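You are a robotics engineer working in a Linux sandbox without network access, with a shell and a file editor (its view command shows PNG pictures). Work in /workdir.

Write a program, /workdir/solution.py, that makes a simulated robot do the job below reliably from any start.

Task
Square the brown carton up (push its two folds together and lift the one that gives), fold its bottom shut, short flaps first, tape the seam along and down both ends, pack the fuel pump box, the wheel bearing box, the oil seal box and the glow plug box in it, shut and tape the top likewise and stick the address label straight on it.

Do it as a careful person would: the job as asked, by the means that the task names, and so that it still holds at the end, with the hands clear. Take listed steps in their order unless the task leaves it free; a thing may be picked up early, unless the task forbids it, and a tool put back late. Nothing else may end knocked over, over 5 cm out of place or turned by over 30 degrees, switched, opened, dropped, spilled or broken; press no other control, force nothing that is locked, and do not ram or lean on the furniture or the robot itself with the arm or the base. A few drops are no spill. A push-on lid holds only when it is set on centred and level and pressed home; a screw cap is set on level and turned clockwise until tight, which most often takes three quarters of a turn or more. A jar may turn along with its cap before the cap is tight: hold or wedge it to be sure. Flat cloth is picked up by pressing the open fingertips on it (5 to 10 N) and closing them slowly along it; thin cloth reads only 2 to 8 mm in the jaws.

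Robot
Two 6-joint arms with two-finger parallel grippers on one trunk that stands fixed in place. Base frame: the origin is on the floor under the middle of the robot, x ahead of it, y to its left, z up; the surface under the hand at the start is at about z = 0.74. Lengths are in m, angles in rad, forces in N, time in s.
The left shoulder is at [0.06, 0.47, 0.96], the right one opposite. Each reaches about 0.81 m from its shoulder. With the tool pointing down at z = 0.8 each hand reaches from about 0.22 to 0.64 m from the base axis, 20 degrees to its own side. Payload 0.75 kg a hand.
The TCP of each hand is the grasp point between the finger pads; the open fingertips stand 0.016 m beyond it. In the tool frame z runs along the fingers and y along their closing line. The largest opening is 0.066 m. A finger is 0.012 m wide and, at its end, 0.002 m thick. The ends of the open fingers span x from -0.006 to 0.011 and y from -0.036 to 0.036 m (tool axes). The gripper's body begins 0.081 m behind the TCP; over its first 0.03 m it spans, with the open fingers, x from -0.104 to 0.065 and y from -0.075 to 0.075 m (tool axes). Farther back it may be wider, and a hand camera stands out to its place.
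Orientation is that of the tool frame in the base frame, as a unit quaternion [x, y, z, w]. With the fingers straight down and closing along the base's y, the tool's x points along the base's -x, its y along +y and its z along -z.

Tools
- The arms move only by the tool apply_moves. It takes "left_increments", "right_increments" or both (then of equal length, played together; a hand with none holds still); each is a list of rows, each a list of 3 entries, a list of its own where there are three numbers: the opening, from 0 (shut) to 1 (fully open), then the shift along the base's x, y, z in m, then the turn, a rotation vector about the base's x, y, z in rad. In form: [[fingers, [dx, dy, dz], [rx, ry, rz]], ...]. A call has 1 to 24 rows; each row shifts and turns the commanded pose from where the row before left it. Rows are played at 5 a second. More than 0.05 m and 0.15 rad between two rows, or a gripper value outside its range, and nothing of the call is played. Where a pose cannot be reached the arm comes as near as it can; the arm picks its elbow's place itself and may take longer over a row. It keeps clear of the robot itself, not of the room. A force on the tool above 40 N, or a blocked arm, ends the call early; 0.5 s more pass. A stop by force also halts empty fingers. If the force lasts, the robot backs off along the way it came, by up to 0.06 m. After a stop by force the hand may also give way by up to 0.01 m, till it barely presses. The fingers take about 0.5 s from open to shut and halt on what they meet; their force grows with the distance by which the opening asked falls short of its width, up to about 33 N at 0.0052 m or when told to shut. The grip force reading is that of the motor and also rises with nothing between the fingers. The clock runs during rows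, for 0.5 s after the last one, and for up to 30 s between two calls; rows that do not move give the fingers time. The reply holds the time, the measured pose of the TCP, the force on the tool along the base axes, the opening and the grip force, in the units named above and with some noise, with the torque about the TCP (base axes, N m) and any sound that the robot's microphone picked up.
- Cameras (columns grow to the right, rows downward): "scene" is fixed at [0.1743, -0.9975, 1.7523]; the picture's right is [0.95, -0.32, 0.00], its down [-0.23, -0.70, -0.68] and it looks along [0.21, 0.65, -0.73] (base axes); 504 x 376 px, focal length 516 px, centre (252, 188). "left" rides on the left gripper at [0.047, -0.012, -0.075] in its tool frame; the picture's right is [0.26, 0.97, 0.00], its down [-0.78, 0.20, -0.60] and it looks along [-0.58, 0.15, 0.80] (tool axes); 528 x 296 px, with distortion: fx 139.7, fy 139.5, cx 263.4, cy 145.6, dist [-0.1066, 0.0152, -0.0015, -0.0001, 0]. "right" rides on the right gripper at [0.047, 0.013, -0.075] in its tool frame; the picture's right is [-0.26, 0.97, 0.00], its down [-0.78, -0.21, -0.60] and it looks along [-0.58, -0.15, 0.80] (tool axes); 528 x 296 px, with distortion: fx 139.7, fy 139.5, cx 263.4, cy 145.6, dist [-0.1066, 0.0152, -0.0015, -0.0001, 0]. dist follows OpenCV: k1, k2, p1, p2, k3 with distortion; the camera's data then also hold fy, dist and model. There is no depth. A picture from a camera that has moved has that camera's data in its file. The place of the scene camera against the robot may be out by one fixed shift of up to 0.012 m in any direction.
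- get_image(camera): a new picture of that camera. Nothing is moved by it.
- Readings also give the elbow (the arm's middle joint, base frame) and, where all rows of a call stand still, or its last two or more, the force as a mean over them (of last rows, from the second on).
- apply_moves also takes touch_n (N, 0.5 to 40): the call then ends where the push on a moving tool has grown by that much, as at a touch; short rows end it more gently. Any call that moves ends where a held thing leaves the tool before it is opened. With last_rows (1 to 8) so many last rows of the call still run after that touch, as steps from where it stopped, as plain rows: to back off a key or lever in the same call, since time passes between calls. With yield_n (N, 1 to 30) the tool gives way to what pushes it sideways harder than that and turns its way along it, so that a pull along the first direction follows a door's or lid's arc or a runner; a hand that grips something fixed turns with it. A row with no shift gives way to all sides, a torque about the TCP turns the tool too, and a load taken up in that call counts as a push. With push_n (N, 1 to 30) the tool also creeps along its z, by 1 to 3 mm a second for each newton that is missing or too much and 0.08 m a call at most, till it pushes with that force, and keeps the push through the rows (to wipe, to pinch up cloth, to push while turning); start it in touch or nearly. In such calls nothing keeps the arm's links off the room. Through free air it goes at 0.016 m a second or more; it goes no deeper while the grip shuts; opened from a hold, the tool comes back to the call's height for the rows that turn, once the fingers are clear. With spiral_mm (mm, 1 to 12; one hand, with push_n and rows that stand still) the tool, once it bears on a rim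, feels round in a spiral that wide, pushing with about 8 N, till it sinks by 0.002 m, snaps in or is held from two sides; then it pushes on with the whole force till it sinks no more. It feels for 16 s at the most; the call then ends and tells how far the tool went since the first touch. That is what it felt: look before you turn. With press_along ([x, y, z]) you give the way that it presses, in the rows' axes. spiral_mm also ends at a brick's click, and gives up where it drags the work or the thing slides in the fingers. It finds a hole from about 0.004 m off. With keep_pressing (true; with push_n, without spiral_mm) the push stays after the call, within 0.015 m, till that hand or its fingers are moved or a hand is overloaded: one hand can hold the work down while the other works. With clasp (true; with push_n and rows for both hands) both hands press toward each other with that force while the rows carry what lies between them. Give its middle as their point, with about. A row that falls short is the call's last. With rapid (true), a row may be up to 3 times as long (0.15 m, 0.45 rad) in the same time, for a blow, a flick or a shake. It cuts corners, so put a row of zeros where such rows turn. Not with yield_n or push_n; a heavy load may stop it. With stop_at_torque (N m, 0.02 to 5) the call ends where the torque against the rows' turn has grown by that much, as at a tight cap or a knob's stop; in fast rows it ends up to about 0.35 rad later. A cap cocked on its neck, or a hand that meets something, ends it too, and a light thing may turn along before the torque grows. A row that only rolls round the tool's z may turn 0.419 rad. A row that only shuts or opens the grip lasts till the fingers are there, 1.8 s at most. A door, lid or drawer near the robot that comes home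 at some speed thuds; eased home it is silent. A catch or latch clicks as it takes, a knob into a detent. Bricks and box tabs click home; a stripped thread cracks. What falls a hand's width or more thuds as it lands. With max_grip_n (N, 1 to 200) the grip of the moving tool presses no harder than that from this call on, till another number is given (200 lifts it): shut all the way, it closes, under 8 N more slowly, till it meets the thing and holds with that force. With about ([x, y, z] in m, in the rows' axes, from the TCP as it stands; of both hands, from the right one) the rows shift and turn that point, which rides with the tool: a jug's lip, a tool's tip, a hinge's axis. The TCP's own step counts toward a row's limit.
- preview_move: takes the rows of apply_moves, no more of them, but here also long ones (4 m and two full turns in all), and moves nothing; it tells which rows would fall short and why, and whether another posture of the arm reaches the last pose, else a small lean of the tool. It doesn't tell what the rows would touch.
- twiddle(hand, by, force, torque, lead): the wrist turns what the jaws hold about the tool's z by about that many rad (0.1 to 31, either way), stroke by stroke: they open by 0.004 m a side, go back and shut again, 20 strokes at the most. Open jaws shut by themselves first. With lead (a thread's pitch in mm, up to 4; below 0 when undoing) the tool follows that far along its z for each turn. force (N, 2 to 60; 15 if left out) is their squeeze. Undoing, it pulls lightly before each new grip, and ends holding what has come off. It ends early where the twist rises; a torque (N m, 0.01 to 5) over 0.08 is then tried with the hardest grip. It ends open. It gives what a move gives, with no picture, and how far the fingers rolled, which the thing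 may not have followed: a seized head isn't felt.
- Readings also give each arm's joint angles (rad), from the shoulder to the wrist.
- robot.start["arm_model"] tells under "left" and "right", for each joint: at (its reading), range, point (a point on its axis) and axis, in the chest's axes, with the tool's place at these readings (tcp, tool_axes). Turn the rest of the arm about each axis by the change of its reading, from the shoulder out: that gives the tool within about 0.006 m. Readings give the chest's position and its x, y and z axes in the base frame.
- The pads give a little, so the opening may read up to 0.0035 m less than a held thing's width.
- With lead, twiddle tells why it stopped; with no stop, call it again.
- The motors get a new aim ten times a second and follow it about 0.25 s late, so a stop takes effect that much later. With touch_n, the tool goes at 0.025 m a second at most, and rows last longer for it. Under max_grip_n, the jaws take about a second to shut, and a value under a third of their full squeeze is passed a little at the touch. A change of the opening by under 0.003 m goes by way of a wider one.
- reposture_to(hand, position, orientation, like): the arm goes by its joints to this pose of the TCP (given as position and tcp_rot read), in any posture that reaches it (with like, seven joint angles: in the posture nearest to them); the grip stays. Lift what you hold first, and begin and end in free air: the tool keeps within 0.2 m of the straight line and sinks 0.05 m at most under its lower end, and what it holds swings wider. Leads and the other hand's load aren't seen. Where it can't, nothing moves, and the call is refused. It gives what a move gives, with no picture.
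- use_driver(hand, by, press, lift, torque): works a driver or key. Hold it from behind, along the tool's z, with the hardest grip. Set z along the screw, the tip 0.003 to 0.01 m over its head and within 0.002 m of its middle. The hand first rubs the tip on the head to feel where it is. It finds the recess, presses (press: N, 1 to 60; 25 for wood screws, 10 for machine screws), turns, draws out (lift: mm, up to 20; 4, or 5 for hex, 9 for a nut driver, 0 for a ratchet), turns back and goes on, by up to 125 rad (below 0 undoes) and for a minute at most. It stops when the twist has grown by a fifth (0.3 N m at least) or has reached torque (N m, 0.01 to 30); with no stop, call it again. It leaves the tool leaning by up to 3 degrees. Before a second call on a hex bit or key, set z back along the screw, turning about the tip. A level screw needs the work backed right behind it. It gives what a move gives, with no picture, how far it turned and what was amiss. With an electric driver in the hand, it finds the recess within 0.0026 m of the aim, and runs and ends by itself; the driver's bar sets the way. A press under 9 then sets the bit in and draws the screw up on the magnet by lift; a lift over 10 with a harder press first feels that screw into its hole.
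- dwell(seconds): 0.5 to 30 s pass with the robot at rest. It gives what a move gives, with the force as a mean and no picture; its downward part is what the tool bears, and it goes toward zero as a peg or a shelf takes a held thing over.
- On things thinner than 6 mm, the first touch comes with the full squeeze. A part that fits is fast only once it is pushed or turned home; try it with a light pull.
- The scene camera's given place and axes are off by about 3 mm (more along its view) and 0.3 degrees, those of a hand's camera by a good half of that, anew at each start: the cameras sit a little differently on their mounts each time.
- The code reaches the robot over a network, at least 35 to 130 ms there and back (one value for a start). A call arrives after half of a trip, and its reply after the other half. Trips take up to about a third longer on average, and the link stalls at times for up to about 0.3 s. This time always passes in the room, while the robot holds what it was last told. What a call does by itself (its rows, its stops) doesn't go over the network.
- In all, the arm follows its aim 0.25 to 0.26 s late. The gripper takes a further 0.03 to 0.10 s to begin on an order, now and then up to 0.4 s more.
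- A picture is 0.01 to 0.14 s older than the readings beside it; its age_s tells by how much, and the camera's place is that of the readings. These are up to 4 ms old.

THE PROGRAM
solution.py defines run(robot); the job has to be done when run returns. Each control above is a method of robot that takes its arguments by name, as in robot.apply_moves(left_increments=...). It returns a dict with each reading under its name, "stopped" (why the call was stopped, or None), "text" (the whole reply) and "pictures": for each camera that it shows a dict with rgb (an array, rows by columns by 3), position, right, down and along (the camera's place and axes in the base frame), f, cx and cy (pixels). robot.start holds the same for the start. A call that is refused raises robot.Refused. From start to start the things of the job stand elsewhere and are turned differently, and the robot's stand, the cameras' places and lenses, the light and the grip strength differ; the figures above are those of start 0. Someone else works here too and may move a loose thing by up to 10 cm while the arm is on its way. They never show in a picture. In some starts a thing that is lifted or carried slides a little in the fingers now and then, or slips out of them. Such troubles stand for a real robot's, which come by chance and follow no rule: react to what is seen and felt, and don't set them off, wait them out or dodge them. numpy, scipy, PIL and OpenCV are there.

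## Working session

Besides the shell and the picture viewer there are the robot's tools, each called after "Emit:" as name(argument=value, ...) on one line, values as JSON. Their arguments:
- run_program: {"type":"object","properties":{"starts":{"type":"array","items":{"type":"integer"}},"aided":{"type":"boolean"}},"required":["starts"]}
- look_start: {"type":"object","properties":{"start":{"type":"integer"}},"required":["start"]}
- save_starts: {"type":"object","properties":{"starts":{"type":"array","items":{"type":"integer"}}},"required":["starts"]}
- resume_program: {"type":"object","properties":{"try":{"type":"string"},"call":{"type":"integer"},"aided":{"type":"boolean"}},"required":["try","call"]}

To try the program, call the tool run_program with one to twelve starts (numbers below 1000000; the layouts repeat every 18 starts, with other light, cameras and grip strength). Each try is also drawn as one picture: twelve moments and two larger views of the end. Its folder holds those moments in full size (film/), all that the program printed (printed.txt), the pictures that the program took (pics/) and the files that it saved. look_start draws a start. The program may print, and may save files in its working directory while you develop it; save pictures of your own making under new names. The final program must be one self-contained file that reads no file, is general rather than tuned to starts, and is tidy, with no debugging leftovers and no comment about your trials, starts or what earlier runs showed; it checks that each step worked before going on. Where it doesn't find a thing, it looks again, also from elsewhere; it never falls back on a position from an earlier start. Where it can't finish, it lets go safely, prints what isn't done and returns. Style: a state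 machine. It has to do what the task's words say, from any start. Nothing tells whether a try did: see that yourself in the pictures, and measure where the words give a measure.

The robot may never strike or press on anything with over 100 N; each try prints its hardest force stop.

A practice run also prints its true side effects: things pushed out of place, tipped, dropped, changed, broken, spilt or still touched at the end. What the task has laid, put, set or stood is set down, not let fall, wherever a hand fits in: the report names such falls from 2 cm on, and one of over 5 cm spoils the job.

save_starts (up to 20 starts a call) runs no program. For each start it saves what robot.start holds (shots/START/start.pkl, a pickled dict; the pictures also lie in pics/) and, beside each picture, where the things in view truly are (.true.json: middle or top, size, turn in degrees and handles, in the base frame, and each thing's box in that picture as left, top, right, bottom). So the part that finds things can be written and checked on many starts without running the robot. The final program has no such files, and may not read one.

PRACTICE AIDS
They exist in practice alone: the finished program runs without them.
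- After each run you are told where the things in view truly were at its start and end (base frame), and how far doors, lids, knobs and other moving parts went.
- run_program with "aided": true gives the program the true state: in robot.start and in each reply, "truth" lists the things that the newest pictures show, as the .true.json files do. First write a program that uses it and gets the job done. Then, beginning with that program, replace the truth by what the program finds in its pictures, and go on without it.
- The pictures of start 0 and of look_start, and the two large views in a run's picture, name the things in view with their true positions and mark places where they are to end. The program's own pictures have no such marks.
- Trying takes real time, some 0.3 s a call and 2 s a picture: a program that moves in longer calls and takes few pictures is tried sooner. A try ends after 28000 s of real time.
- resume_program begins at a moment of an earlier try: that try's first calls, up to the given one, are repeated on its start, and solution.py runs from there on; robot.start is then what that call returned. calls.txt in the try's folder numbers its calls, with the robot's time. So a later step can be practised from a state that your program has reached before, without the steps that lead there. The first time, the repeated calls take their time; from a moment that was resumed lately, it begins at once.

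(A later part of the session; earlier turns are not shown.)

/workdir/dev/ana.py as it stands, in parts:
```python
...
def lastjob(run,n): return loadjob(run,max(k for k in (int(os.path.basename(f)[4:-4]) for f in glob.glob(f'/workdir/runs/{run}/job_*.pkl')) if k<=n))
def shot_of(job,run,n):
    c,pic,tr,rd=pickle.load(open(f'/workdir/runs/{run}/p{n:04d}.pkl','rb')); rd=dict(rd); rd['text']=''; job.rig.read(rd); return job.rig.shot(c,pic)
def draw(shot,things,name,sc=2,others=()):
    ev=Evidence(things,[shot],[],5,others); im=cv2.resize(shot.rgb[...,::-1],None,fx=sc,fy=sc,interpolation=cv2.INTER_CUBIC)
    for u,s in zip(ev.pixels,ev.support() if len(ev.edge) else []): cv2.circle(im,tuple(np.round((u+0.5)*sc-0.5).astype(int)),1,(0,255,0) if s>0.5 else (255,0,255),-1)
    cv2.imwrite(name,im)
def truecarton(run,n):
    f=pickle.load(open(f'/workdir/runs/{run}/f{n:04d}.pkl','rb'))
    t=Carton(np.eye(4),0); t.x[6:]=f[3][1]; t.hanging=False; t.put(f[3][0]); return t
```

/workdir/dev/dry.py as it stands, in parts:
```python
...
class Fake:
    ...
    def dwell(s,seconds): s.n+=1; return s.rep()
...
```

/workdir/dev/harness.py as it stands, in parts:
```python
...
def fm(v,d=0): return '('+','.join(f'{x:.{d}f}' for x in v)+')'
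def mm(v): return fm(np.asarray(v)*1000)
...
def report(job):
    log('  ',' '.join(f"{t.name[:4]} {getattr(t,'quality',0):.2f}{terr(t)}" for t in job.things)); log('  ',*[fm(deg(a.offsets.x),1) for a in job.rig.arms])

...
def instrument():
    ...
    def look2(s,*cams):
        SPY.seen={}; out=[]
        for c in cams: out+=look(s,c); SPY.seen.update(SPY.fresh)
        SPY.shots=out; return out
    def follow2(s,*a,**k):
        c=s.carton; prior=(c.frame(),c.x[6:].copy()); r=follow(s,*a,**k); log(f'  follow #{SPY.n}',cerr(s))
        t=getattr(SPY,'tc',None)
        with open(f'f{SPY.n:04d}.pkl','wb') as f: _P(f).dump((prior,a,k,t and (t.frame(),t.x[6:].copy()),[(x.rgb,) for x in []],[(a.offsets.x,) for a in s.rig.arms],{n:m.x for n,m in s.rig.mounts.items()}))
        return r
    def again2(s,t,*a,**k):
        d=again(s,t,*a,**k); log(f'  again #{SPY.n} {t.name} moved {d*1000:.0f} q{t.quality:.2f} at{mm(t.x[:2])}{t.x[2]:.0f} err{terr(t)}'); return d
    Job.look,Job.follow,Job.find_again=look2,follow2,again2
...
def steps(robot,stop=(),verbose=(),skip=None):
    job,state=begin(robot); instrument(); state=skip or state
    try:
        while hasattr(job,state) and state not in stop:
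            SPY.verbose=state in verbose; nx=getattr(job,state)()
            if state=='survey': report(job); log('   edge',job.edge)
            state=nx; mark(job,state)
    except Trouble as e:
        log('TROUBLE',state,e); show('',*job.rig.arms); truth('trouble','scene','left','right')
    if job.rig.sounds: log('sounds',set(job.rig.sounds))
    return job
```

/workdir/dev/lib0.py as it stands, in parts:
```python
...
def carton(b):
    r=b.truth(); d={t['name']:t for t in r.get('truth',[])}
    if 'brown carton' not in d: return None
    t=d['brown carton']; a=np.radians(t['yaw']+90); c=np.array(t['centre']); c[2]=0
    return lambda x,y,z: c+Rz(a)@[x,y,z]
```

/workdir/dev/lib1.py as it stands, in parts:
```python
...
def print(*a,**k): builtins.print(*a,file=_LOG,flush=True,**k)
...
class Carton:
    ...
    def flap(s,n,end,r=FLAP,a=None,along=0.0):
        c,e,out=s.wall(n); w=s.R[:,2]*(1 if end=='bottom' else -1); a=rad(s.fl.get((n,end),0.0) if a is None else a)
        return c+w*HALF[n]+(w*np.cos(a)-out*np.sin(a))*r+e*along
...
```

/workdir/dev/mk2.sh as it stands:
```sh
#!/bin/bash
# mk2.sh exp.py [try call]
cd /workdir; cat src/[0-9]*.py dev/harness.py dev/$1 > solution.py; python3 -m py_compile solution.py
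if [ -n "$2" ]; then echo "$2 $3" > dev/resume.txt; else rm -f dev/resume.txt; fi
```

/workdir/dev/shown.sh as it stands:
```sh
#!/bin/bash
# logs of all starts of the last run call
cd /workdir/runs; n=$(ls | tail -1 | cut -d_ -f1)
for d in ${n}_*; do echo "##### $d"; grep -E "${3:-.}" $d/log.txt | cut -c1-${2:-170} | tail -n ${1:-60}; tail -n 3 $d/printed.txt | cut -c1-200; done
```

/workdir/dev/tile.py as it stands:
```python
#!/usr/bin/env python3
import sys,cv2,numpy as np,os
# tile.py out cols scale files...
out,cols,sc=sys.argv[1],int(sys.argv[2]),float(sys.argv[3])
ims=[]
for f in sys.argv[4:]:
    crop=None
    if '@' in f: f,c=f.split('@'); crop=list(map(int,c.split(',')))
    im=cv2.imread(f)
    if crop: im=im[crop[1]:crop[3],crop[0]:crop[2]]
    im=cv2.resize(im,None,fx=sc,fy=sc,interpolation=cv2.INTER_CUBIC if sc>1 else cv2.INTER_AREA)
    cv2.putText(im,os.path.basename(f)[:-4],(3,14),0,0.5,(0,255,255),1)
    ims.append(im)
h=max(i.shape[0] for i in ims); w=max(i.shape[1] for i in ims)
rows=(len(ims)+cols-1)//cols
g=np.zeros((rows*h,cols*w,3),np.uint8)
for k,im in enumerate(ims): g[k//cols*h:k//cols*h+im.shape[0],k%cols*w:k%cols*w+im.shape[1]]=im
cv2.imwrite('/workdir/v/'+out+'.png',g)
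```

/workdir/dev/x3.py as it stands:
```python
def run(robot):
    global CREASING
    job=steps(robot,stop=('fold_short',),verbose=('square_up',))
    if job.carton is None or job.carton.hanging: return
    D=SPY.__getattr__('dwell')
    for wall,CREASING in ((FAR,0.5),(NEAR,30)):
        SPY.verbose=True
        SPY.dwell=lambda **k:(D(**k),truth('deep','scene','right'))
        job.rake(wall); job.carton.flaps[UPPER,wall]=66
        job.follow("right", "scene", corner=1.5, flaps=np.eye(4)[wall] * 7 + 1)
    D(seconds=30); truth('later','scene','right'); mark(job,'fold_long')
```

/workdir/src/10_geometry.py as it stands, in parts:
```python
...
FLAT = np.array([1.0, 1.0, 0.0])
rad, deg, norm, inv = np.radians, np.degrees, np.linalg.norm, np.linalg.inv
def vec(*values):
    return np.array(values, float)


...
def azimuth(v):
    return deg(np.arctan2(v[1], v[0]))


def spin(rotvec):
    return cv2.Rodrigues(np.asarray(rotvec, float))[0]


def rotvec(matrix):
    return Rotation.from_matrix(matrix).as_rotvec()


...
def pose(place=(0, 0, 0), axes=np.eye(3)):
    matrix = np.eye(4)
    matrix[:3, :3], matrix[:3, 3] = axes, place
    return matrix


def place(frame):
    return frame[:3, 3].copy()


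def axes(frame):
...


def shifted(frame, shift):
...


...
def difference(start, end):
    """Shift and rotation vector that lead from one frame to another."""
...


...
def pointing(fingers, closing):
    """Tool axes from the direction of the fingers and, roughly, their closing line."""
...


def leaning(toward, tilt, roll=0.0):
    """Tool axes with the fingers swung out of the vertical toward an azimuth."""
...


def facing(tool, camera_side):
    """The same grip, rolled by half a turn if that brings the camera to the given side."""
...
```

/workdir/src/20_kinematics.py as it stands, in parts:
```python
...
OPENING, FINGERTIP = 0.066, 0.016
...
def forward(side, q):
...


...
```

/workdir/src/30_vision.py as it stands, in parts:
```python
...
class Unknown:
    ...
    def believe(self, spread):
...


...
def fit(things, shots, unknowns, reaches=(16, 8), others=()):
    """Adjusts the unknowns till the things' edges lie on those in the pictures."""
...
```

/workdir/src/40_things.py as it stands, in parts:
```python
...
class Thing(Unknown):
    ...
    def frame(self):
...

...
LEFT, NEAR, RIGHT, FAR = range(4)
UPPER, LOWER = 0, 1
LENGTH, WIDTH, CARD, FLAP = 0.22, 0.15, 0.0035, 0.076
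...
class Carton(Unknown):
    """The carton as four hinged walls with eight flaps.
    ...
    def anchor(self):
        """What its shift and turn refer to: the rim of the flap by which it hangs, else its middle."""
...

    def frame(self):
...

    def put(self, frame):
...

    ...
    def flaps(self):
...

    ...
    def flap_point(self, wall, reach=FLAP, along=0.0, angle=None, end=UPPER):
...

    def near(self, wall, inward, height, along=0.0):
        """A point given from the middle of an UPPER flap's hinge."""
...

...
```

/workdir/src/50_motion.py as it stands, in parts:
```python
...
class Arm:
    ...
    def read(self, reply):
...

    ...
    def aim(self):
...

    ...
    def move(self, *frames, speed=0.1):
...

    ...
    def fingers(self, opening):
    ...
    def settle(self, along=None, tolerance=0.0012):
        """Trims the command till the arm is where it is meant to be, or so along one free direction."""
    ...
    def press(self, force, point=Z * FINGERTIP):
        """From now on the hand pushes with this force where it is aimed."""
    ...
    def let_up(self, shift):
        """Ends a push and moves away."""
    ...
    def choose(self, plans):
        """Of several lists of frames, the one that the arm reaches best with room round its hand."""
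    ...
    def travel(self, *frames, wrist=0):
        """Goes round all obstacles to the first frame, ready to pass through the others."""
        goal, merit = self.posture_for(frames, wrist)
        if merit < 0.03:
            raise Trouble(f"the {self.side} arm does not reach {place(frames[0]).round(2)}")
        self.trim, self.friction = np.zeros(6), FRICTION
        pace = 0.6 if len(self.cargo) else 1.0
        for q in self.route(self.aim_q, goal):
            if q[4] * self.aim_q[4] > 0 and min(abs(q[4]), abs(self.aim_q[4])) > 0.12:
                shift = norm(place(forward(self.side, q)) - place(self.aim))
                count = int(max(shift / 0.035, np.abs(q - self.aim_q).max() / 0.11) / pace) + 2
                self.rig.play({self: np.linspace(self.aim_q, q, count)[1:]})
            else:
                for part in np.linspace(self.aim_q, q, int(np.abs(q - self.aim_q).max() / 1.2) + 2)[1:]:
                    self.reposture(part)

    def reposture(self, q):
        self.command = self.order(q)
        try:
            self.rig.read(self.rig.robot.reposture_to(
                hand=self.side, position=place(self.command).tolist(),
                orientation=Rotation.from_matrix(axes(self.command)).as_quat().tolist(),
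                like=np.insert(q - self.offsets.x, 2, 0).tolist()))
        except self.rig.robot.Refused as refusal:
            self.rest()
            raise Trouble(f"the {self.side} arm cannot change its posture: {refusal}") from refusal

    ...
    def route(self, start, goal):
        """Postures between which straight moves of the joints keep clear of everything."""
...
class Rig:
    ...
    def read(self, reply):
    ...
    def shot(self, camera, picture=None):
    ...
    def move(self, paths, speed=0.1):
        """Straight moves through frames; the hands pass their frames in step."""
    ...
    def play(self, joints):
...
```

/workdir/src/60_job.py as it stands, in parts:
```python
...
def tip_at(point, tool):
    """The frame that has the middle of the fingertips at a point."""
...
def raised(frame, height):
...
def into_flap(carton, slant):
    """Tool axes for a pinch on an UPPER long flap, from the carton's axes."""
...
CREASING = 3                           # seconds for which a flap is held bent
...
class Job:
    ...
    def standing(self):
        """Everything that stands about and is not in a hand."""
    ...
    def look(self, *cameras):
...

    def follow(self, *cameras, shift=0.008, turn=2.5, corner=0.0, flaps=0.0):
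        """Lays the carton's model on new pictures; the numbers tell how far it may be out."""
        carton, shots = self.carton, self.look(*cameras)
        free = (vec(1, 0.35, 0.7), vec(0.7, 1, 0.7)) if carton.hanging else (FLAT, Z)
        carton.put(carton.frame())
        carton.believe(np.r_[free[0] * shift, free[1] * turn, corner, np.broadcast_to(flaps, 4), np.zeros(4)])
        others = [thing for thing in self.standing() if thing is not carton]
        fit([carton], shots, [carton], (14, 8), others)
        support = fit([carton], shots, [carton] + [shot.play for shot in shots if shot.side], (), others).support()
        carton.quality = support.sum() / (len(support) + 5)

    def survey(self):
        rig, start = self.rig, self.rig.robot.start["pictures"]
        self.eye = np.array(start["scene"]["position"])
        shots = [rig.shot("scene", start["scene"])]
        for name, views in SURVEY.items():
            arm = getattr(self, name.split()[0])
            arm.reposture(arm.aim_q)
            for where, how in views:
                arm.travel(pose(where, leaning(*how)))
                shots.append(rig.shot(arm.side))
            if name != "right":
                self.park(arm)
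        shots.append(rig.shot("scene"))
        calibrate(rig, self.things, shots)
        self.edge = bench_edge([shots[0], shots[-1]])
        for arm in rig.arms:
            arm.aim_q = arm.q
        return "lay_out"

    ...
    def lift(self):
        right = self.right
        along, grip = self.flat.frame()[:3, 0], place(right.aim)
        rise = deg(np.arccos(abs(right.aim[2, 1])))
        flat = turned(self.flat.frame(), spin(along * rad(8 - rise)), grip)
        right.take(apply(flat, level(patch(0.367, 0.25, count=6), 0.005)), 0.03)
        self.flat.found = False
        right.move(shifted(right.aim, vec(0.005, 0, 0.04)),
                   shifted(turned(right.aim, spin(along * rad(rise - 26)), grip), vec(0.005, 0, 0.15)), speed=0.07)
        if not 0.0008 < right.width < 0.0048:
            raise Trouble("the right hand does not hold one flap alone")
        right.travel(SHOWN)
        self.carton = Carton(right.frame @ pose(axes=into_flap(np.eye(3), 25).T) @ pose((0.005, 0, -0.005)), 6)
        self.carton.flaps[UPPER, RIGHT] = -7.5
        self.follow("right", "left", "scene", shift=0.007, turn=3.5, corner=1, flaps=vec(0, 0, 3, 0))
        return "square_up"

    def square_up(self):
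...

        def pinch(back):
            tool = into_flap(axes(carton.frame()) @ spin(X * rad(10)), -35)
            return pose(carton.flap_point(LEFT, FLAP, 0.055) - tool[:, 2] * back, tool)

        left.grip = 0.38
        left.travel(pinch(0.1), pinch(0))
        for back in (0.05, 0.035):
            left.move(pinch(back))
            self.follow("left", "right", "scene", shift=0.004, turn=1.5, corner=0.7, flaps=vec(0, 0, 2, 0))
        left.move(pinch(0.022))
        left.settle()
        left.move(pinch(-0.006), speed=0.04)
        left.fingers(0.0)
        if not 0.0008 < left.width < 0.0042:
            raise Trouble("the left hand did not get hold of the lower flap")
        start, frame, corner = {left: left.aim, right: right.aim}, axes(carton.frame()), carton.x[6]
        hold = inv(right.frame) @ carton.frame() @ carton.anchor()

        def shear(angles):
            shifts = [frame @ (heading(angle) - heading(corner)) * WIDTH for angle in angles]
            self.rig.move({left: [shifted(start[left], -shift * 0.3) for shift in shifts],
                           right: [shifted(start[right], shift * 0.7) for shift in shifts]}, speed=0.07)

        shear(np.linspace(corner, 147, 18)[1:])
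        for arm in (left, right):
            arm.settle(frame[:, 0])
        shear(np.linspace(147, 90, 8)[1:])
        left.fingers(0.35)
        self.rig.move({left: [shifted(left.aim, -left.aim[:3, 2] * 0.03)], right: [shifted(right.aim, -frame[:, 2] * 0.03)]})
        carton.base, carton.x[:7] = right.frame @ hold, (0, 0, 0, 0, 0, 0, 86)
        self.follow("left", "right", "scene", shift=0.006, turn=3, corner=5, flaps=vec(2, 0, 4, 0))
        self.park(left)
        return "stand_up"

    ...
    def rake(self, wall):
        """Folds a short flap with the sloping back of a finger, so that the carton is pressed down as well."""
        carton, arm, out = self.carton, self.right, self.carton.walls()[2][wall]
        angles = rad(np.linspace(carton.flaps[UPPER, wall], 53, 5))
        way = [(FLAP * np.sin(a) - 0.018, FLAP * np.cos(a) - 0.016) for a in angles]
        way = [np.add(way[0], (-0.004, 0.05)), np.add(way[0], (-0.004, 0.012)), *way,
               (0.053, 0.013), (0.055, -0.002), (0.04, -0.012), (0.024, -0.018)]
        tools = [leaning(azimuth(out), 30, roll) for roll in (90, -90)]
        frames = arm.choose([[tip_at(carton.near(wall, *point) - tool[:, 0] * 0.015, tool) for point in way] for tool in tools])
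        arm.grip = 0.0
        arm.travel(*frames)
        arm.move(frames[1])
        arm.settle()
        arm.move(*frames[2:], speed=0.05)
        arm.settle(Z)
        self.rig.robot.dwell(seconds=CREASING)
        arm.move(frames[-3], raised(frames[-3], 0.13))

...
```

```bash
cd /workdir; dev/shown.sh 19 170 "follow|TROUBLE|TRUTH|===|REFUSED|NOTE|fingers|settle"
```

```text
##### 061_start12
=== lay_out at call 31 t=46 cpu=16
=== take_flap at call 58 t=91 cpu=21
   REFUSED reposture_to it found no way there; nothing moved
TROUBLE take_flap the right arm cannot change its posture: it found no way there; nothing moved
   TRUTH trouble #63 o(429,-215,746) az-107 w(-0.96,0.30,-0.00) th2 U(0,0,0,0) L(0,0,0,0)
##### 061_start4
    settle:203 #92 l (299,-174,1024) e(11,-5,-0) r(-0,0,2) F(0,8,0) w3.6 lee0.34
    settle:203 #94 r (468,-86,1108) e(3,-3,-0) r(-1,0,-0) F(-6,-10,-1) w4.2 lee0.42
    fingers:205 #96 l (296,-144,1013) e(-9,-11,4) r(-0,-0,-0) F(1,-4,-1) w23.6 lee0.34
  follow #100 o(467,-211,975) az-135 w(-0.55,0.54,0.64) th90 U(-1,-0,-10,0) L(1,1,-1,-1) | q0.53 e(-1,0,-4) r(-0,-1,0) th+0 U(2,0,-4,-0)
=== stand_up at call 102 t=163 cpu=20
  follow #106 o(408,-224,958) az150 w(0.01,0.00,1.00) th90 U(-1,-0,-11,0) L(1,1,-1,-1) | q0.53 e(-4,-3,-1) r(-0,-1,0) th+0 U(2,0,2,-0)
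  follow #110 o(415,-221,881) az150 w(0.02,0.01,1.00) th89 U(-1,-0,-11,0) L(1,1,-1,-1) | q0.53 e(-4,-4,-0) r(-0,-1,0) th+0 U(2,0,2,-0)
  follow #118 o(418,-216,866) az150 w(0.00,-0.00,1.00) th89 U(-1,-0,-11,0) L(1,1,-2,-1) | q0.51 e(-4,-3,0) r(-0,-0,0) th+1 U(2,0,2,-0)
=== fold_short at call 118 t=177 cpu=21
    settle:256 #124 r (516,-294,1002) e(1,1,2) r(0,-0,0) F(0,1,-1) w0.0 lee0.41
    settle:258 #129 r (478,-269,912) e(2,3,2) r(0,-1,1) F(-2,1,15) w0.0 lee0.53
   TRUTH deep #132 o(430,-223,866) az151 w(0.00,-0.00,1.00) th88 U(-1,-0,-11,114) L(0,1,0,-1)
  follow #135 o(411,-214,866) az150 w(-0.00,0.00,1.00) th87 U(-1,-0,-11,66) L(0,1,1,-1) | q0.57 e(-3,-3,0) r(0,0,-0) th+0 U(1,2,1,-1)
    settle:256 #143 r (309,-141,999) e(-1,-0,-1) r(0,0,-0) F(3,1,-0) w0.0 lee0.66
    settle:258 #145 r (346,-167,910) e(-1,-1,0) r(0,-0,-1) F(0,-1,5) w0.0 lee0.82
   TRUTH deep #148 o(392,-201,866) az149 w(0.00,0.00,1.00) th87 U(-1,113,-11,73) L(1,1,1,-1)
  follow #151 o(407,-211,866) az149 w(0.00,-0.00,1.00) th87 U(-1,67,-11,66) L(1,1,1,-1) | q0.58 e(-2,-2,0) r(-0,-0,0) th+0 U(1,1,1,-0)
   TRUTH later #154 o(407,-211,866) az149 w(0.00,-0.00,1.00) th87 U(-1,67,-11,66) L(1,1,1,-1)
=== fold_long at call 154 t=279 cpu=23
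##### 061_start9
=== lay_out at call 31 t=45 cpu=16
=== take_flap at call 45 t=75 cpu=20
=== lift at call 79 t=118 cpu=21
  follow #87 o(406,-208,972) az-134 w(-0.53,0.52,0.67) th6 U(0,-0,-9,0) L(1,1,-1,-1) | q0.55 e(8,-2,-14) r(-2,-1,0) th-1 U(0,0,-5,0)
=== square_up at call 87 t=134 cpu=21
  follow #93 o(406,-208,973) az-134 w(-0.53,0.52,0.67) th6 U(0,-0,-9,0) L(1,1,-1,-1) | q0.46 e(7,-1,-14) r(-2,-1,1) th-1 U(0,0,-5,0)
  follow #97 o(407,-209,973) az-135 w(-0.53,0.53,0.66) th5 U(0,-0,-9,0) L(1,1,-1,-1) | q0.45 e(8,-3,-15) r(-3,-1,1) th-1 U(-0,0,-5,0)
    settle:188 #101 l (353,-105,1038) e(-0,-0,-1) r(0,0,0) F(1,1,2) w25.0 lee0.36
    fingers:190 #103 l (360,-130,1030) e(3,0,2) r(0,0,1) F(-1,7,1) w0.0 lee0.45
TROUBLE square_up the left hand did not get hold of the lower flap
   TRUTH trouble #106 o(376,-258,963) az-152 w(-0.19,0.79,0.58) th6 U(1,-0,-9,-0) L(1,1,-1,-1)
```

```bash
cd /workdir; cat > /tmp/a.py <<'E'
exec(open('/workdir/dev/ana.py').read())
for run,ns in (('061_start9',(87,93,97)),('061_start4',(71,76,80))):
    ns=sorted(int(os.path.basename(f)[1:5]) for f in glob.glob(f'/workdir/runs/{run}/f0*.pkl'))[:3]
    job=lastjob(run,ns[0]); first=True
    for n in ns:
        shots=[shot_of(job,run,k) for k in (n-2,n-1,n)]; job.look=lambda *a:shots; t=truecarton(run,n)
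        if first:
            job.carton=Carton(job.right.frame @ pose(axes=into_flap(np.eye(3), 25).T) @ pose((0.005,0,-0.005)), 6); job.carton.flaps[0,2]=-7.5
            t.hanging=True; rel=inv(job.carton.base)@t.base@t.anchor(); t.hanging=False; print('rim',mm(place(rel)),fm(deg(rotvec(axes(rel)))),job.right.width,[fm(deg(a.offsets.x),1) for a in job.rig.arms])
        c=job.carton
        def e(): return mm(axes(t.frame()).T@(c.flap_point(LEFT,FLAP,0.055)-t.flap_point(LEFT,FLAP,0.055)))
        e0=e()
        job.follow(**(dict(shift=0.007, turn=3.5, corner=1, flaps=vec(0, 0, 3, 0)) if first else dict(shift=0.004, turn=1.5, corner=0.7, flaps=vec(0, 0, 2, 0)))); first=False
        print(run,n,e0,e(),fm(deg(difference(t.frame(),c.frame())[1])),fm(c.x[6:11]-t.x[6:11],1),round(c.quality,2))
        if run[-1]=='9' and n==ns[-1]:
            for k,s in enumerate(shots): draw(s,[c],f'/workdir/v/t{k}.png'); draw(s,[t],f'/workdir/v/u{k}.png')
E
python3 /tmp/a.py; python3 dev/tile.py out 2 0.7 v/t0.png v/u0.png v/t1.png v/u1.png v/t2.png@0,0,1008,592 v/u2.png@0,0,1008,592
```

```text
rim (8,-0,12) (-1,1,0) 0.0025 ['(-0.5,-0.1,0.1,0.8,0.3,0.1)', '(0.1,-0.0,0.3,-0.2,-1.3,-1.2)']
061_start9 87 (-8,-0,-13) (-5,-11,-15) (-2,-1,0) (-0.7,0.0,0.0,-4.6,0.0) 0.55
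061_start9 93 (-4,-11,-16) (-4,-11,-14) (-2,-1,1) (-0.8,0.0,0.0,-4.8,0.0) 0.46
061_start9 97 (-4,-13,-13) (-5,-12,-17) (-3,-1,1) (-0.8,-0.1,0.0,-5.0,0.0) 0.45
rim (-1,-2,8) (-1,2,0) 0.0024 ['(-1.3,-0.4,-0.0,4.0,1.4,-1.7)', '(0.3,-0.2,0.2,-1.2,0.3,0.7)']
061_start4 70 (2,1,-11) (1,-3,-3) (-1,-1,0) (-1.6,0.1,0.0,-3.8,-0.5) 0.54
061_start4 75 (2,-3,-4) (1,-2,-1) (0,-1,0) (-0.6,0.1,0.0,-2.1,-0.5) 0.49
061_start4 79 (1,-2,-2) (-1,-8,-2) (-1,-1,-0) (0.3,0.1,0.0,-4.2,-0.5) 0.51
```

View /workdir/v/out.png

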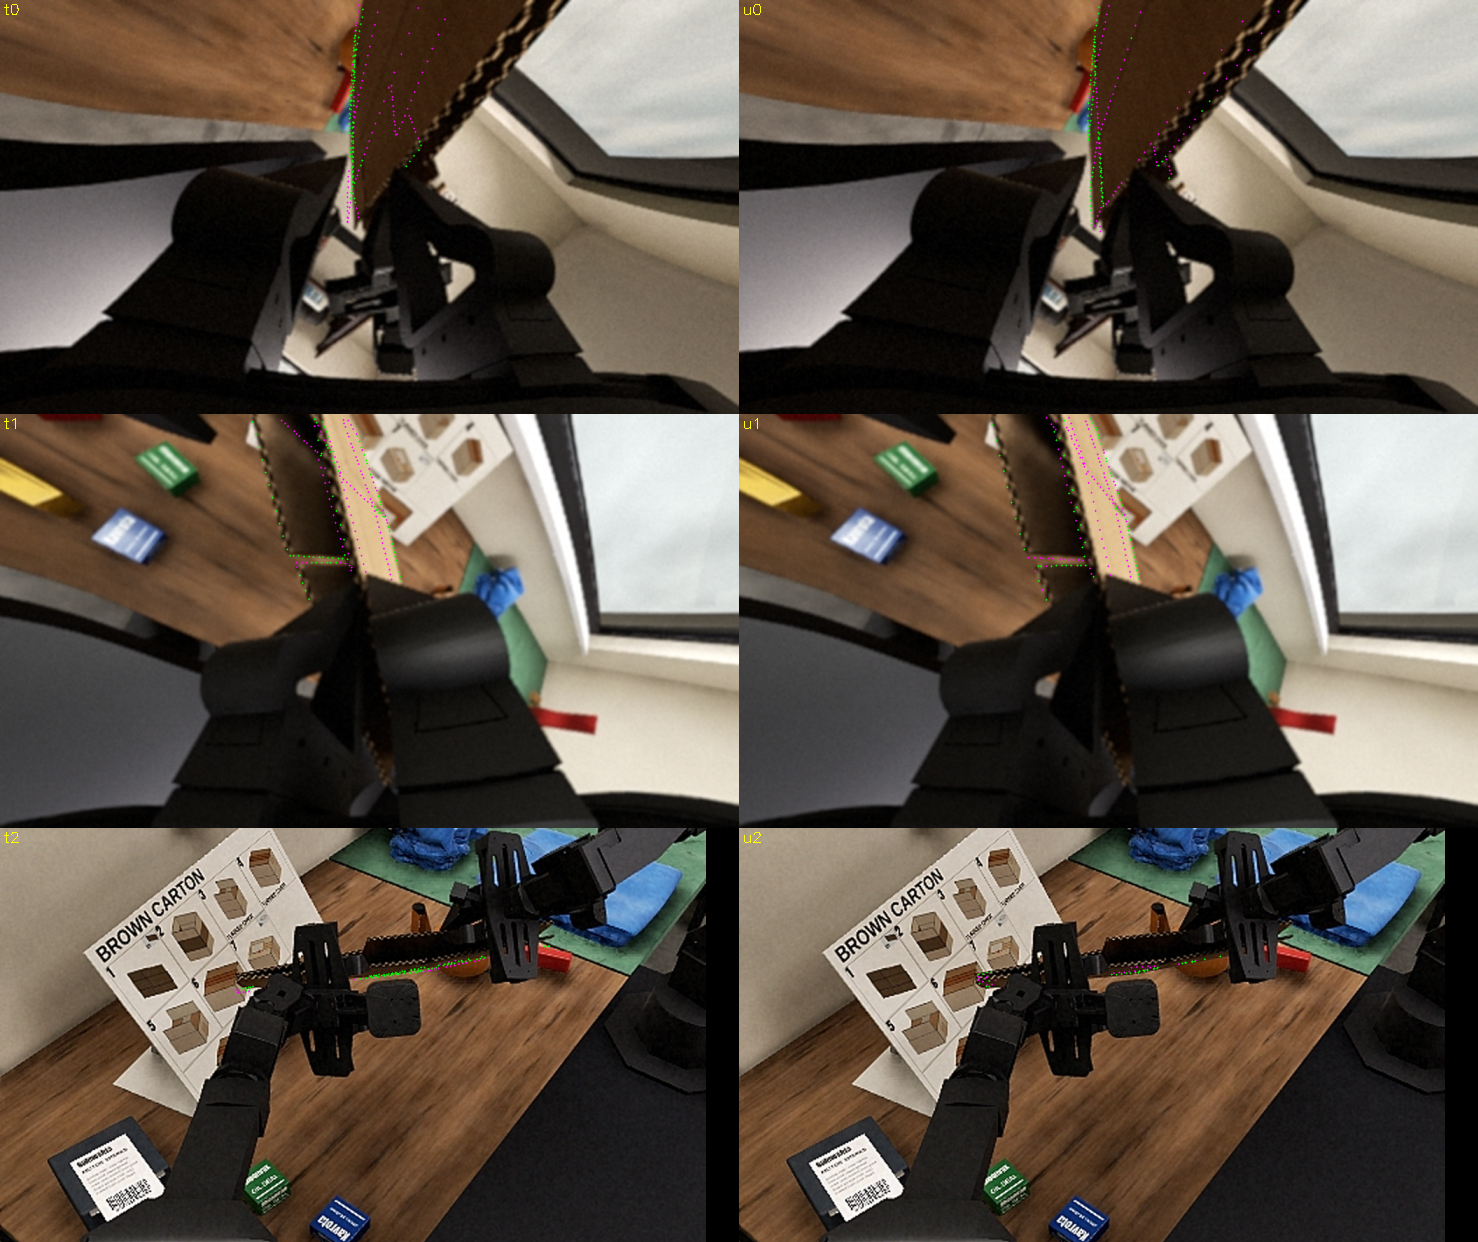

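```bash
cd /workdir; python3 - <<'E'
import re
p='src/50_motion.py'; s=open(p).read()
old=s[s.index("        for q in self.route(self.aim_q, goal):"):s.index("    def reposture(self, q):")]
new='''        for q in self.route(self.aim_q, goal):
            shift = norm(place(forward(self.side, q)) - place(self.aim))
            count = int(max(shift / 0.035, np.abs(q - self.aim_q).max() / 0.11) / pace) + 2
            line = np.linspace(self.aim_q, q, count)
            while len(line) > 1:
                bent = np.abs(line[:, 4]) > 0.13                 # a straight wrist is passed by the joints
                if bent[0] and bent[1]:
                    count = np.cumprod(bent).sum()
                    self.rig.play({self: line[1:count]})
                else:
                    count = min(np.cumprod(~bent[1:]).sum() + 2, 10, len(line))
                    self.reposture(line[count - 1])
                line = line[count - 1:]

'''
s=s.replace(old,new); open(p,'w').write(s)

p='src/60_job.py'; s=open(p).read()
old=s[s.index("    def follow(self"):s.index("    def survey(self)")]
new='''    def follow(self, shots, shift=0.008, turn=2.5, corner=0.0, flaps=0.0):
        """Lays the carton's model on new pictures; the numbers tell how far it may be out."""
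        carton = self.carton
        free = (vec(1, 0.3, 0.8), vec(0.4, 1, 0.4)) if carton.hanging else (FLAT, Z)
        carton.put(carton.frame())
        carton.believe(np.r_[free[0] * shift, free[1] * turn, corner, np.broadcast_to(flaps, 4), np.zeros(4)])
        others = [thing for thing in self.standing() if thing is not carton]
        fit([carton], shots, [carton], (14, 8), others)
        support = fit([carton], shots, [carton] + [shot.play for shot in shots if shot.side], (), others).support()
        carton.quality = support.sum() / (len(support) + 5)

'''
s=s.replace(old,new)
s=re.sub(r'self\.follow\(((?:"\w+", )*"\w+"),',r'self.follow(self.look(\1),',s)
s=s.replace("@ pose((0.005, 0, -0.005)), 6)","@ pose((0.006, 0, 0.003)), 6)").replace("= -7.5\n","= -8.5\n")
s=s.replace('''        self.follow(self.look("right", "left", "scene"), shift=0.007, turn=3.5, corner=1, flaps=vec(0, 0, 3, 0))
        return "square_up"''','''        return "square_up"''')
old=s[s.index("        def pinch(back):"):s.index("        left.move(pinch(0.022))")]
new='''        def pinch(back, aside=0.0):
            tool = into_flap(axes(carton.frame()) @ spin(X * rad(10)), -35)
            return pose(carton.flap_point(LEFT, FLAP, 0.055) - tool[:, 2] * back + carton.frame()[:3, 1] * aside, tool)

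        left.grip, shots = 0.38, self.look("right", "scene")
        views = [pinch(0.09, -0.07), pinch(0.07, 0.06), pinch(0.06)]
        left.travel(*views, pinch(0))
        for view in views:
            left.move(view)
            shots += self.look("left")
        self.follow(shots, shift=0.007, turn=6, corner=0.8, flaps=vec(0, 0, 2.5, 0))
'''
s=s.replace(old,new)
s=s.replace('''        shear(np.linspace(corner, 147, 18)[1:])
        for arm in (left, right):
            arm.settle(frame[:, 0])
        shear(np.linspace(147, 90, 8)[1:])
''','''        shear(np.linspace(corner, 142, 18)[1:])
        self.rig.robot.dwell(seconds=CREASING)
        shear(np.linspace(142, 92, 8)[1:])
''')
s=s.replace("(0, 0, 0, 0, 0, 0, 86)","(0, 0, 0, 0, 0, 0, 89)")
s=s.replace("(0.053, 0.013), (0.055, -0.002), (0.04, -0.012), (0.024, -0.018)]","(0.053, 0.013), (0.054, -0.002), (0.046, -0.018)]")
s=s.replace("arm.move(frames[-3], raised(frames[-3], 0.13))","arm.move(raised(frames[-2], 0.13))")
s+='''
    def swing(self, arm, wall, tool, along, first, last):
        """The frames in which a fingertip follows a long flap round its hinge, 2 cm short of its rim."""
        return [tip_at(self.carton.flap_point(wall, 0.056, along, angle), tool) for angle in np.linspace(first, last, 6)]

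    def fold_long(self):
        """The right hand holds both short flaps down from between them while the left one folds a long flap."""
        carton, left, right = self.carton, self.left, self.right
        course, across, _ = axes(carton.frame()).T
        rims = [carton.flap_point(wall) for wall in (NEAR, FAR)]
        middle, hinge = sum(rims) / 2 + across * 0.035, carton.near(NEAR, 0, 0)[2]
        gap = abs((rims[0] - rims[1]) @ course)
        grip = tip_at(middle - Z * (0.008 + max(gap - 0.07, 0) * 1.18), facing(pointing(-Z, course), -across))
        start = carton.flaps[UPPER, LEFT] - 14
        plans = [self.swing(left, LEFT, leaning(toward, tilt, roll), 0.06, start, 88)
                 for toward, tilt, roll in product((-70, -80, -90), (45, 55), (0, 180))]
        arc = left.choose(plans)
        left.grip, right.grip = 0.0, 0.3
        right.travel(raised(grip, 0.11), raised(grip, -0.03))
        left.travel(shifted(arc[0], -across * 0.02), *arc)
        right.move(grip)
        right.settle()
        right.fingers(1.0)
        width, top = right.width, middle[2] - hinge
        for height in np.linspace(top, -0.002, 5)[1:]:
            narrowing = 2 * (np.sqrt(FLAP ** 2 - height ** 2) - np.sqrt(FLAP ** 2 - top ** 2))
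            right.grip = min((width - narrowing + 0.002) / OPENING, 1)
            right.move(raised(grip, height - top), speed=0.03)
        right.settle(Z)
        left.move(*arc[:4], speed=0.05)
        right.fingers(0.2)
        right.shift(Z * 0.13)
        left.move(*arc[4:], speed=0.05)
        left.press(-Z * 8)
        carton.flaps[UPPER] = 90, 90, carton.flaps[UPPER, RIGHT], 90
        self.follow(self.look("right", "left", "scene"), corner=1.5, flaps=2)
        return "shut"

    def shut(self):
        """The right hand folds the other long flap; then the left one holds both, a fingertip on each."""
        carton, left, right = self.carton, self.left, self.right
        course, across, _ = axes(carton.frame()).T
        start = carton.flaps[UPPER, RIGHT] - 14
        arc = right.choose([self.swing(right, RIGHT, leaning(azimuth(-across), tilt, roll), 0.04, start, 88)
                            for tilt, roll in product((30, 40), (0, 180))])
        right.grip = 0.0
        right.travel(shifted(arc[0], across * 0.02), *arc)
        right.move(*arc, speed=0.05)
        right.press(-Z * 6)
        seam = (carton.near(LEFT, 0, 0.002) + carton.near(RIGHT, 0, 0.002)) / 2 + course * 0.07
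        roll = 180 * (left.aim[2, 0] > 0)
        hold = tip_at(seam, leaning(azimuth(-course) - 22, 45, roll))
        left.let_up(Z * 0.008)
        left.grip = 0.9
        left.move(raised(hold, 0.008), hold, speed=0.05)
        left.press(-Z * 12)
        right.let_up(Z * 0.12)
        carton.flaps[UPPER] = 90
        self.follow(self.look("right", "left", "scene"), corner=1.5, flaps=2)
        return "take_gun"
'''
open(p,'w').write(s)
p='dev/harness.py'; s=open(p).read()
s=s.replace("SPY.seen={}; out=[]","out=[]").replace("        t=getattr(SPY,'tc',None)\n","        t=getattr(SPY,'tc',None); SPY.seen={}\n")
s=s.replace("d=again(s,t,*a,**k);","d=again(s,t,*a,**k); SPY.seen={};").replace("if state=='survey': report(job);","if state=='survey': SPY.seen={}; report(job);")
open(p,'w').write(s)
E
echo "def run(robot): steps(robot,verbose=('fold_long','shut'))" > dev/x3.py; dev/mk2.sh x3.py; python3 dev/dry2.py 2>&1 | cut -c1-150 | grep -vE "lay_out|take_flap|lift:|stand_up:" | head -70
```

```text
0 edge 0.297:  at (413,-208) flat (451,-298)
1 edge 0.249:  at (388,-202) flat (455,-202)
2 edge 0.306:  at (422,-202) flat (466,-266)
3 edge 0.297:  at (413,-202) flat (461,-216)
4 edge 0.294:  at (413,-222) flat (475,-252)
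5 edge 0.243:  at (382,-208) flat (455,-302)
6 edge 0.291:  at (408,-202) flat (485,-227)
7 edge 0.249:  at (388,-202) flat (444,-190)
8 edge 0.243:  at (388,-202) flat (454,-179)
9 edge 0.198:  at (372,-202) flat (447,-224)
10 edge 0.246: 
11 edge 0.243:  at (388,-202) flat (455,-202)
12 edge 0.198: 
13 edge 0.288:  at (402,-202) flat (475,-202)
14 edge 0.261:  at (388,-202) flat (444,-184)
15 edge 0.249:  at (388,-202) flat (450,-179)
16 edge 0.288:  at (402,-202) flat (475,-152)
17 edge 0.243:  at (388,-202) flat (453,-195)
```

```bash
cd /workdir; python3 dev/dry2.py -v 10 12 4 2>&1 | cut -c1-150
```

```text
10 edge 0.246: 
   lay_out: lee 1.00 0.38 arms 361 stand 85 leaf 82 rep 0 rows 24
   take_flap: lee 0.07 0.17 arms 75 stand 66 whee 10 rep 1 rows 80
   lift: lee 1.00 0.53 arms 228 stand 85 leaf 40 rep 0 rows 59
   square_up: lee 0.21 0.46 arms 14 stand 85 whee 221 rep 2 rows 91
   stand_up: lee 1.00 0.30 arms 320 stand 85 glow 270 rep 0 rows 29 at (382,-218) flat (534,-256)
   fold_short: lee 1.00 0.19 arms 196 stand 85 whee 182 rep 1 rows 94
   fold_long: lee 0.43 0.34 arms 39 stand 85 whee 148 rep 0 rows 78
   shut: lee 0.39 0.44 arms 66 stand 85 whee 148 rep 0 rows 50
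12 edge 0.198: 
   lay_out: lee 1.00 0.58 arms 344 stand 85 leaf 66 rep 0 rows 29
   take_flap: lee 0.25 0.13 arms 22 stand 0 oil  26 rep 1 rows 90
   lift: lee 1.00 0.42 arms 185 stand 2 oil  6 rep 0 rows 29
   square_up: lee 0.21 0.46 arms 14 stand 85 whee 218 rep 2 rows 91
   stand_up: lee 1.00 0.34 arms 318 stand 85 fuel 238 rep 0 rows 29 at (338,-192) flat (432,-209)
   fold_short: lee 1.00 0.14 arms 270 stand 85 leaf 187 rep 0 rows 118
   fold_long: lee 0.47 0.19 arms 39 stand 85 whee 149 rep 1 rows 77
   shut: lee 0.32 0.30 arms 66 stand 85 whee 149 rep 0 rows 50
4 edge 0.294: 
   lay_out: lee 1.00 1.00 arms 1000 stand 1000  1000 rep 0 rows 0
   take_flap: lee 0.14 0.23 arms 45 stand 6 whee 12 rep 1 rows 77
   lift: lee 1.00 0.31 arms 228 stand 45 oil  18 rep 0 rows 50
   square_up: lee 0.21 0.46 arms 14 stand 85 whee 224 rep 2 rows 91
   stand_up: lee 1.00 0.28 arms 320 stand 85 glow 256 rep 0 rows 29 at (413,-222) flat (475,-252)
   fold_short: lee 1.00 0.16 arms 201 stand 85 whee 190 rep 1 rows 94
   fold_long: lee 0.34 0.36 arms 38 stand 85 whee 150 rep 0 rows 78
   shut: lee 0.31 0.49 arms 66 stand 85 whee 150 rep 0 rows 45
```

Emit:
run_program(starts=[4,12,9], aided=true)

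```text
start 4: the program ran to its end; ended at 274 s after 176 calls; force stops 0; side effects: none; picture: runs/062_start4/film.png
truly, at the start (base frame, m): brown carton middle [0.475, -0.177, 0.742], turned -90.0 degrees; fuel pump box middle [0.499, 0.108, 0.76], turned -65.0 degrees; brown carton inside top [0.43, -0.177, 0.818], turned -90.0 degrees; wheel bearing box middle [0.361, -0.005, 0.752], turned 19.0 degrees; oil seal box middle [0.504, -0.023, 0.756], turned 6.0 degrees; glow plug box middle [0.37, 0.138, 0.754], turned -94.0 degrees; address label middle [0.61, 0.083, 0.815], turned -90.0 degrees; brown carton left bottom flap middle [0.39, -0.142, 0.748], turned to 0.0 degrees (shut 90.0, open 0.0); brown carton front bottom flap middle [0.386, -0.177, 0.742], turned to 0.0 degrees (shut 90.0, open 0.0); brown carton back bottom flap middle [0.386, -0.327, 0.751], turned to 0.0 degrees (shut 90.0, open 0.0); brown carton left wall middle [0.475, -0.142, 0.748], turned to 2.0 degrees (shut 90.0, open 0.0); brown carton back wall middle [0.475, -0.327, 0.751], turned to 178.0 degrees (shut 90.0, open 0.0); brown carton left top flap middle [0.56, -0.142, 0.748], turned to 0.0 degrees (shut 90.0, open 0.0); brown carton front top flap middle [0.564, -0.177, 0.742], turned to 0.0 degrees (shut 90.0, open 0.0); brown carton back top flap middle [0.564, -0.327, 0.751], turned to 0.0 degrees (shut 90.0, open 0.0)
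truly, at the end (base frame, m): brown carton middle [0.396, -0.194, 0.866], turned 176.0 degrees; fuel pump box middle [0.499, 0.108, 0.76], turned -65.0 degrees; wheel bearing box middle [0.361, -0.005, 0.752], turned 19.0 degrees; oil seal box middle [0.504, -0.023, 0.756], turned 6.0 degrees; glow plug box middle [0.37, 0.138, 0.754], turned -94.0 degrees; address label middle [0.61, 0.083, 0.815], turned -90.0 degrees; brown carton front bottom flap middle [0.396, -0.195, 0.955], turned to 1.3 degrees (shut 90.0, open 0.0); brown carton right bottom flap middle [0.311, -0.266, 0.929], turned to 65.9 degrees (shut 90.0, open 0.0); brown carton right wall middle [0.276, -0.263, 0.866], turned to 87.7 degrees (shut 90.0, open 0.0); brown carton left bottom flap middle [0.465, -0.274, 0.929], turned to 65.5 degrees (shut 90.0, open 0.0); brown carton front top flap middle [0.396, -0.193, 0.778], turned to -0.9 degrees (shut 90.0, open 0.0); brown carton back bottom flap middle [0.38, -0.348, 0.955], turned to -2.1 degrees (shut 90.0, open 0.0); brown carton right top flap middle [0.277, -0.263, 0.782], turned to 0.5 degrees (shut 90.0, open 0.0); brown carton back wall middle [0.38, -0.347, 0.866], turned to 92.3 degrees (shut 90.0, open 0.0); brown carton back top flap middle [0.38, -0.346, 0.778], turned to 1.3 degrees (shut 90.0, open 0.0); label feeder middle [0.636, 0.083, 0.777], turned -90.0 degrees
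truly, parts that move: brown carton left bottom flap turns from 90 (shut) to 0 (open) degrees: 0 at the start, 0 to 115.4 on the way, 65.5 at the end; brown carton front bottom flap turns from 90 (shut) to 0 (open) degrees: 0 at the start, -3 to 4.2 on the way, 1.3 at the end; brown carton back bottom flap turns from 90 (shut) to 0 (open) degrees: 0 at the start, -17.7 to 2.6 on the way, -2.1 at the end; brown carton left wall turns from 90 (shut) to 0 (open) degrees: 2 at the start, 2 to 135 on the way, 87.7 at the end; brown carton back wall turns from 90 (shut) to 0 (open) degrees: 178 at the start, 45 to 178 on the way, 92.3 at the end; brown carton left top flap turns from 90 (shut) to 0 (open) degrees: 0 at the start, -0.2 to 0 on the way, -0.2 at the end; brown carton front top flap turns from 90 (shut) to 0 (open) degrees: 0 at the start, -1.1 to 4.7 on the way, -0.9 at the end; brown carton back top flap turns from 90 (shut) to 0 (open) degrees: 0 at the start, -3.8 to 1.9 on the way, 1.3 at the end

start 12: the program ran to its end; ended at 91 s after 58 calls; force stops 0; side effects: none; picture: runs/062_start12/film.png
truly, at the start (base frame, m): fuel pump box middle [0.407, 0.208, 0.76], turned -153.0 degrees; brown carton inside top [0.334, -0.163, 0.818], turned -112.0 degrees; wheel bearing box middle [0.298, 0.024, 0.752], turned -158.0 degrees; oil seal box middle [0.388, 0.034, 0.756], turned -123.0 degrees; glow plug box middle [0.302, 0.192, 0.754], turned 70.0 degrees; address label middle [0.56, 0.119, 0.815], turned -70.0 degrees; brown carton left bottom flap middle [0.309, -0.115, 0.748], turned to 0.0 degrees (shut 90.0, open 0.0); brown carton front bottom flap middle [0.293, -0.147, 0.742], turned to 0.0 degrees (shut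 90.0, open 0.0); brown carton left wall middle [0.388, -0.147, 0.748], turned to 2.0 degrees (shut 90.0, open 0.0); brown carton back bottom flap middle [0.237, -0.286, 0.751], turned to 0.0 degrees (shut 90.0, open 0.0); brown carton left top flap middle [0.467, -0.179, 0.748], turned to 0.0 degrees (shut 90.0, open 0.0); brown carton back wall middle [0.319, -0.319, 0.751], turned to 178.0 degrees (shut 90.0, open 0.0); brown carton front top flap middle [0.457, -0.213, 0.742], turned to 0.0 degrees (shut 90.0, open 0.0); brown carton back top flap middle [0.402, -0.352, 0.751], turned to 0.0 degrees (shut 90.0, open 0.0); label feeder middle [0.585, 0.127, 0.777], turned -70.0 degrees; leaflet middle [0.674, -0.203, 0.873], turned -105.0 degrees
truly, at the end (base frame, m): fuel pump box middle [0.407, 0.208, 0.76], turned -153.0 degrees; brown carton inside top [0.413, -0.125, 0.818], turned -106.0 degrees; wheel bearing box middle [0.298, 0.024, 0.752], turned -158.0 degrees; oil seal box middle [0.388, 0.034, 0.756], turned -123.0 degrees; glow plug box middle [0.302, 0.192, 0.754], turned 70.0 degrees; address label middle [0.56, 0.119, 0.815], turned -70.0 degrees; brown carton left bottom flap middle [0.384, -0.08, 0.748], turned to 0.0 degrees (shut 90.0, open 0.0); brown carton front bottom flap middle [0.37, -0.113, 0.742], turned to 0.1 degrees (shut 90.0, open 0.0); brown carton left wall middle [0.465, -0.104, 0.748], turned to 2.0 degrees (shut 90.0, open 0.0); brown carton back bottom flap middle [0.328, -0.257, 0.751], turned to 0.0 degrees (shut 90.0, open 0.0); brown carton back wall middle [0.414, -0.281, 0.751], turned to 178.0 degrees (shut 90.0, open 0.0); brown carton left top flap middle [0.547, -0.128, 0.748], turned to 0.0 degrees (shut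 90.0, open 0.0); brown carton front top flap middle [0.541, -0.162, 0.742], turned to 0.1 degrees (shut 90.0, open 0.0); brown carton back top flap middle [0.499, -0.306, 0.751], turned to 0.0 degrees (shut 90.0, open 0.0); label feeder middle [0.585, 0.127, 0.777], turned -70.0 degrees; leaflet middle [0.674, -0.203, 0.873], turned -105.0 degrees
truly, parts that move: brown carton left bottom flap turns from 90 (shut) to 0 (open) degrees: 0 at the start, 0 to 0 on the way, 0 at the end; brown carton front bottom flap turns from 90 (shut) to 0 (open) degrees: 0 at the start, 0 to 0.1 on the way, 0.1 at the end; brown carton left wall turns from 90 (shut) to 0 (open) degrees: 2 at the start, 2 to 2 on the way, 2 at the end; brown carton back bottom flap turns from 90 (shut) to 0 (open) degrees: 0 at the start, 0 to 0 on the way, 0 at the end; brown carton left top flap turns from 90 (shut) to 0 (open) degrees: 0 at the start, 0 to 0 on the way, 0 at the end; brown carton back wall turns from 90 (shut) to 0 (open) degrees: 178 at the start, 178 to 178 on the way, 178 at the end; brown carton front top flap turns from 90 (shut) to 0 (open) degrees: 0 at the start, 0 to 0.1 on the way, 0.1 at the end; brown carton back top flap turns from 90 (shut) to 0 (open) degrees: 0 at the start, 0 to 0 on the way, 0 at the end

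start 9: the program ran to its end; ended at 291 s after 191 calls; force stops 0; side effects: none; picture: runs/062_start9/film.png
truly, at the start (base frame, m): brown carton middle [0.4, -0.149, 0.742], turned -85.0 degrees; fuel pump box middle [0.417, 0.181, 0.76], turned 72.0 degrees; brown carton inside top [0.356, -0.153, 0.818], turned -85.0 degrees; wheel bearing box middle [0.298, 0.028, 0.752], turned -1.0 degrees; oil seal box middle [0.415, 0.045, 0.756], turned -101.0 degrees; glow plug box middle [0.3, 0.14, 0.754], turned 82.0 degrees; address label middle [0.539, 0.17, 0.815], turned -105.0 degrees; brown carton back wall middle [0.414, -0.298, 0.751], turned to 178.0 degrees (shut 90.0, open 0.0); brown carton back top flap middle [0.503, -0.29, 0.751], turned to 0.0 degrees (shut 90.0, open 0.0); brown carton back bottom flap middle [0.326, -0.306, 0.751], turned to 0.0 degrees (shut 90.0, open 0.0); brown carton left wall middle [0.397, -0.114, 0.748], turned to 2.0 degrees (shut 90.0, open 0.0); brown carton front top flap middle [0.489, -0.141, 0.742], turned to 0.0 degrees (shut 90.0, open 0.0); brown carton front bottom flap middle [0.312, -0.157, 0.742], turned to 0.0 degrees (shut 90.0, open 0.0); brown carton left top flap middle [0.481, -0.106, 0.748], turned to 0.0 degrees (shut 90.0, open 0.0); brown carton left bottom flap middle [0.312, -0.122, 0.748], turned to 0.0 degrees (shut 90.0, open 0.0); leaflet middle [0.676, -0.19, 0.873], turned -81.0 degrees
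truly, at the end (base frame, m): brown carton middle [0.357, -0.19, 0.866], turned 175.0 degrees; fuel pump box middle [0.417, 0.181, 0.76], turned 72.0 degrees; wheel bearing box middle [0.298, 0.028, 0.752], turned -1.0 degrees; oil seal box middle [0.415, 0.045, 0.756], turned -101.0 degrees; glow plug box middle [0.3, 0.14, 0.754], turned 82.0 degrees; address label middle [0.539, 0.17, 0.815], turned -105.0 degrees; brown carton front bottom flap middle [0.356, -0.192, 0.955], turned to 3.1 degrees (shut 90.0, open 0.0); brown carton right bottom flap middle [0.271, -0.26, 0.929], turned to 65.6 degrees (shut 90.0, open 0.0); brown carton right wall middle [0.237, -0.256, 0.866], turned to 88.6 degrees (shut 90.0, open 0.0); brown carton left bottom flap middle [0.426, -0.272, 0.93], turned to 63.9 degrees (shut 90.0, open 0.0); brown carton front top flap middle [0.357, -0.189, 0.778], turned to -1.3 degrees (shut 90.0, open 0.0); brown carton back bottom flap middle [0.34, -0.342, 0.955], turned to 0.9 degrees (shut 90.0, open 0.0); brown carton right top flap middle [0.237, -0.256, 0.782], turned to 1.0 degrees (shut 90.0, open 0.0); brown carton back wall middle [0.34, -0.342, 0.866], turned to 91.4 degrees (shut 90.0, open 0.0); leaflet middle [0.681, -0.188, 0.873], turned -80.0 degrees; label feeder middle [0.564, 0.163, 0.777], turned -105.0 degrees
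truly, parts that move: brown carton back wall turns from 90 (shut) to 0 (open) degrees: 178 at the start, 45 to 178 on the way, 91.4 at the end; brown carton back top flap turns from 90 (shut) to 0 (open) degrees: 0 at the start, -2.1 to 2.5 on the way, 1.2 at the end; brown carton back bottom flap turns from 90 (shut) to 0 (open) degrees: 0 at the start, -20.9 to 5.7 on the way, 0.9 at the end; brown carton left wall turns from 90 (shut) to 0 (open) degrees: 2 at the start, 2 to 135 on the way, 88.6 at the end; brown carton front top flap turns from 90 (shut) to 0 (open) degrees: 0 at the start, -2.8 to 3.4 on the way, -1.3 at the end; brown carton front bottom flap turns from 90 (shut) to 0 (open) degrees: 0 at the start, -4.6 to 16.3 on the way, 3.1 at the end; brown carton left top flap turns from 90 (shut) to 0 (open) degrees: 0 at the start, -1.1 to 0 on the way, -1 at the end; brown carton left bottom flap turns from 90 (shut) to 0 (open) degrees: 0 at the start, 0 to 112.7 on the way, 63.9 at the end
```

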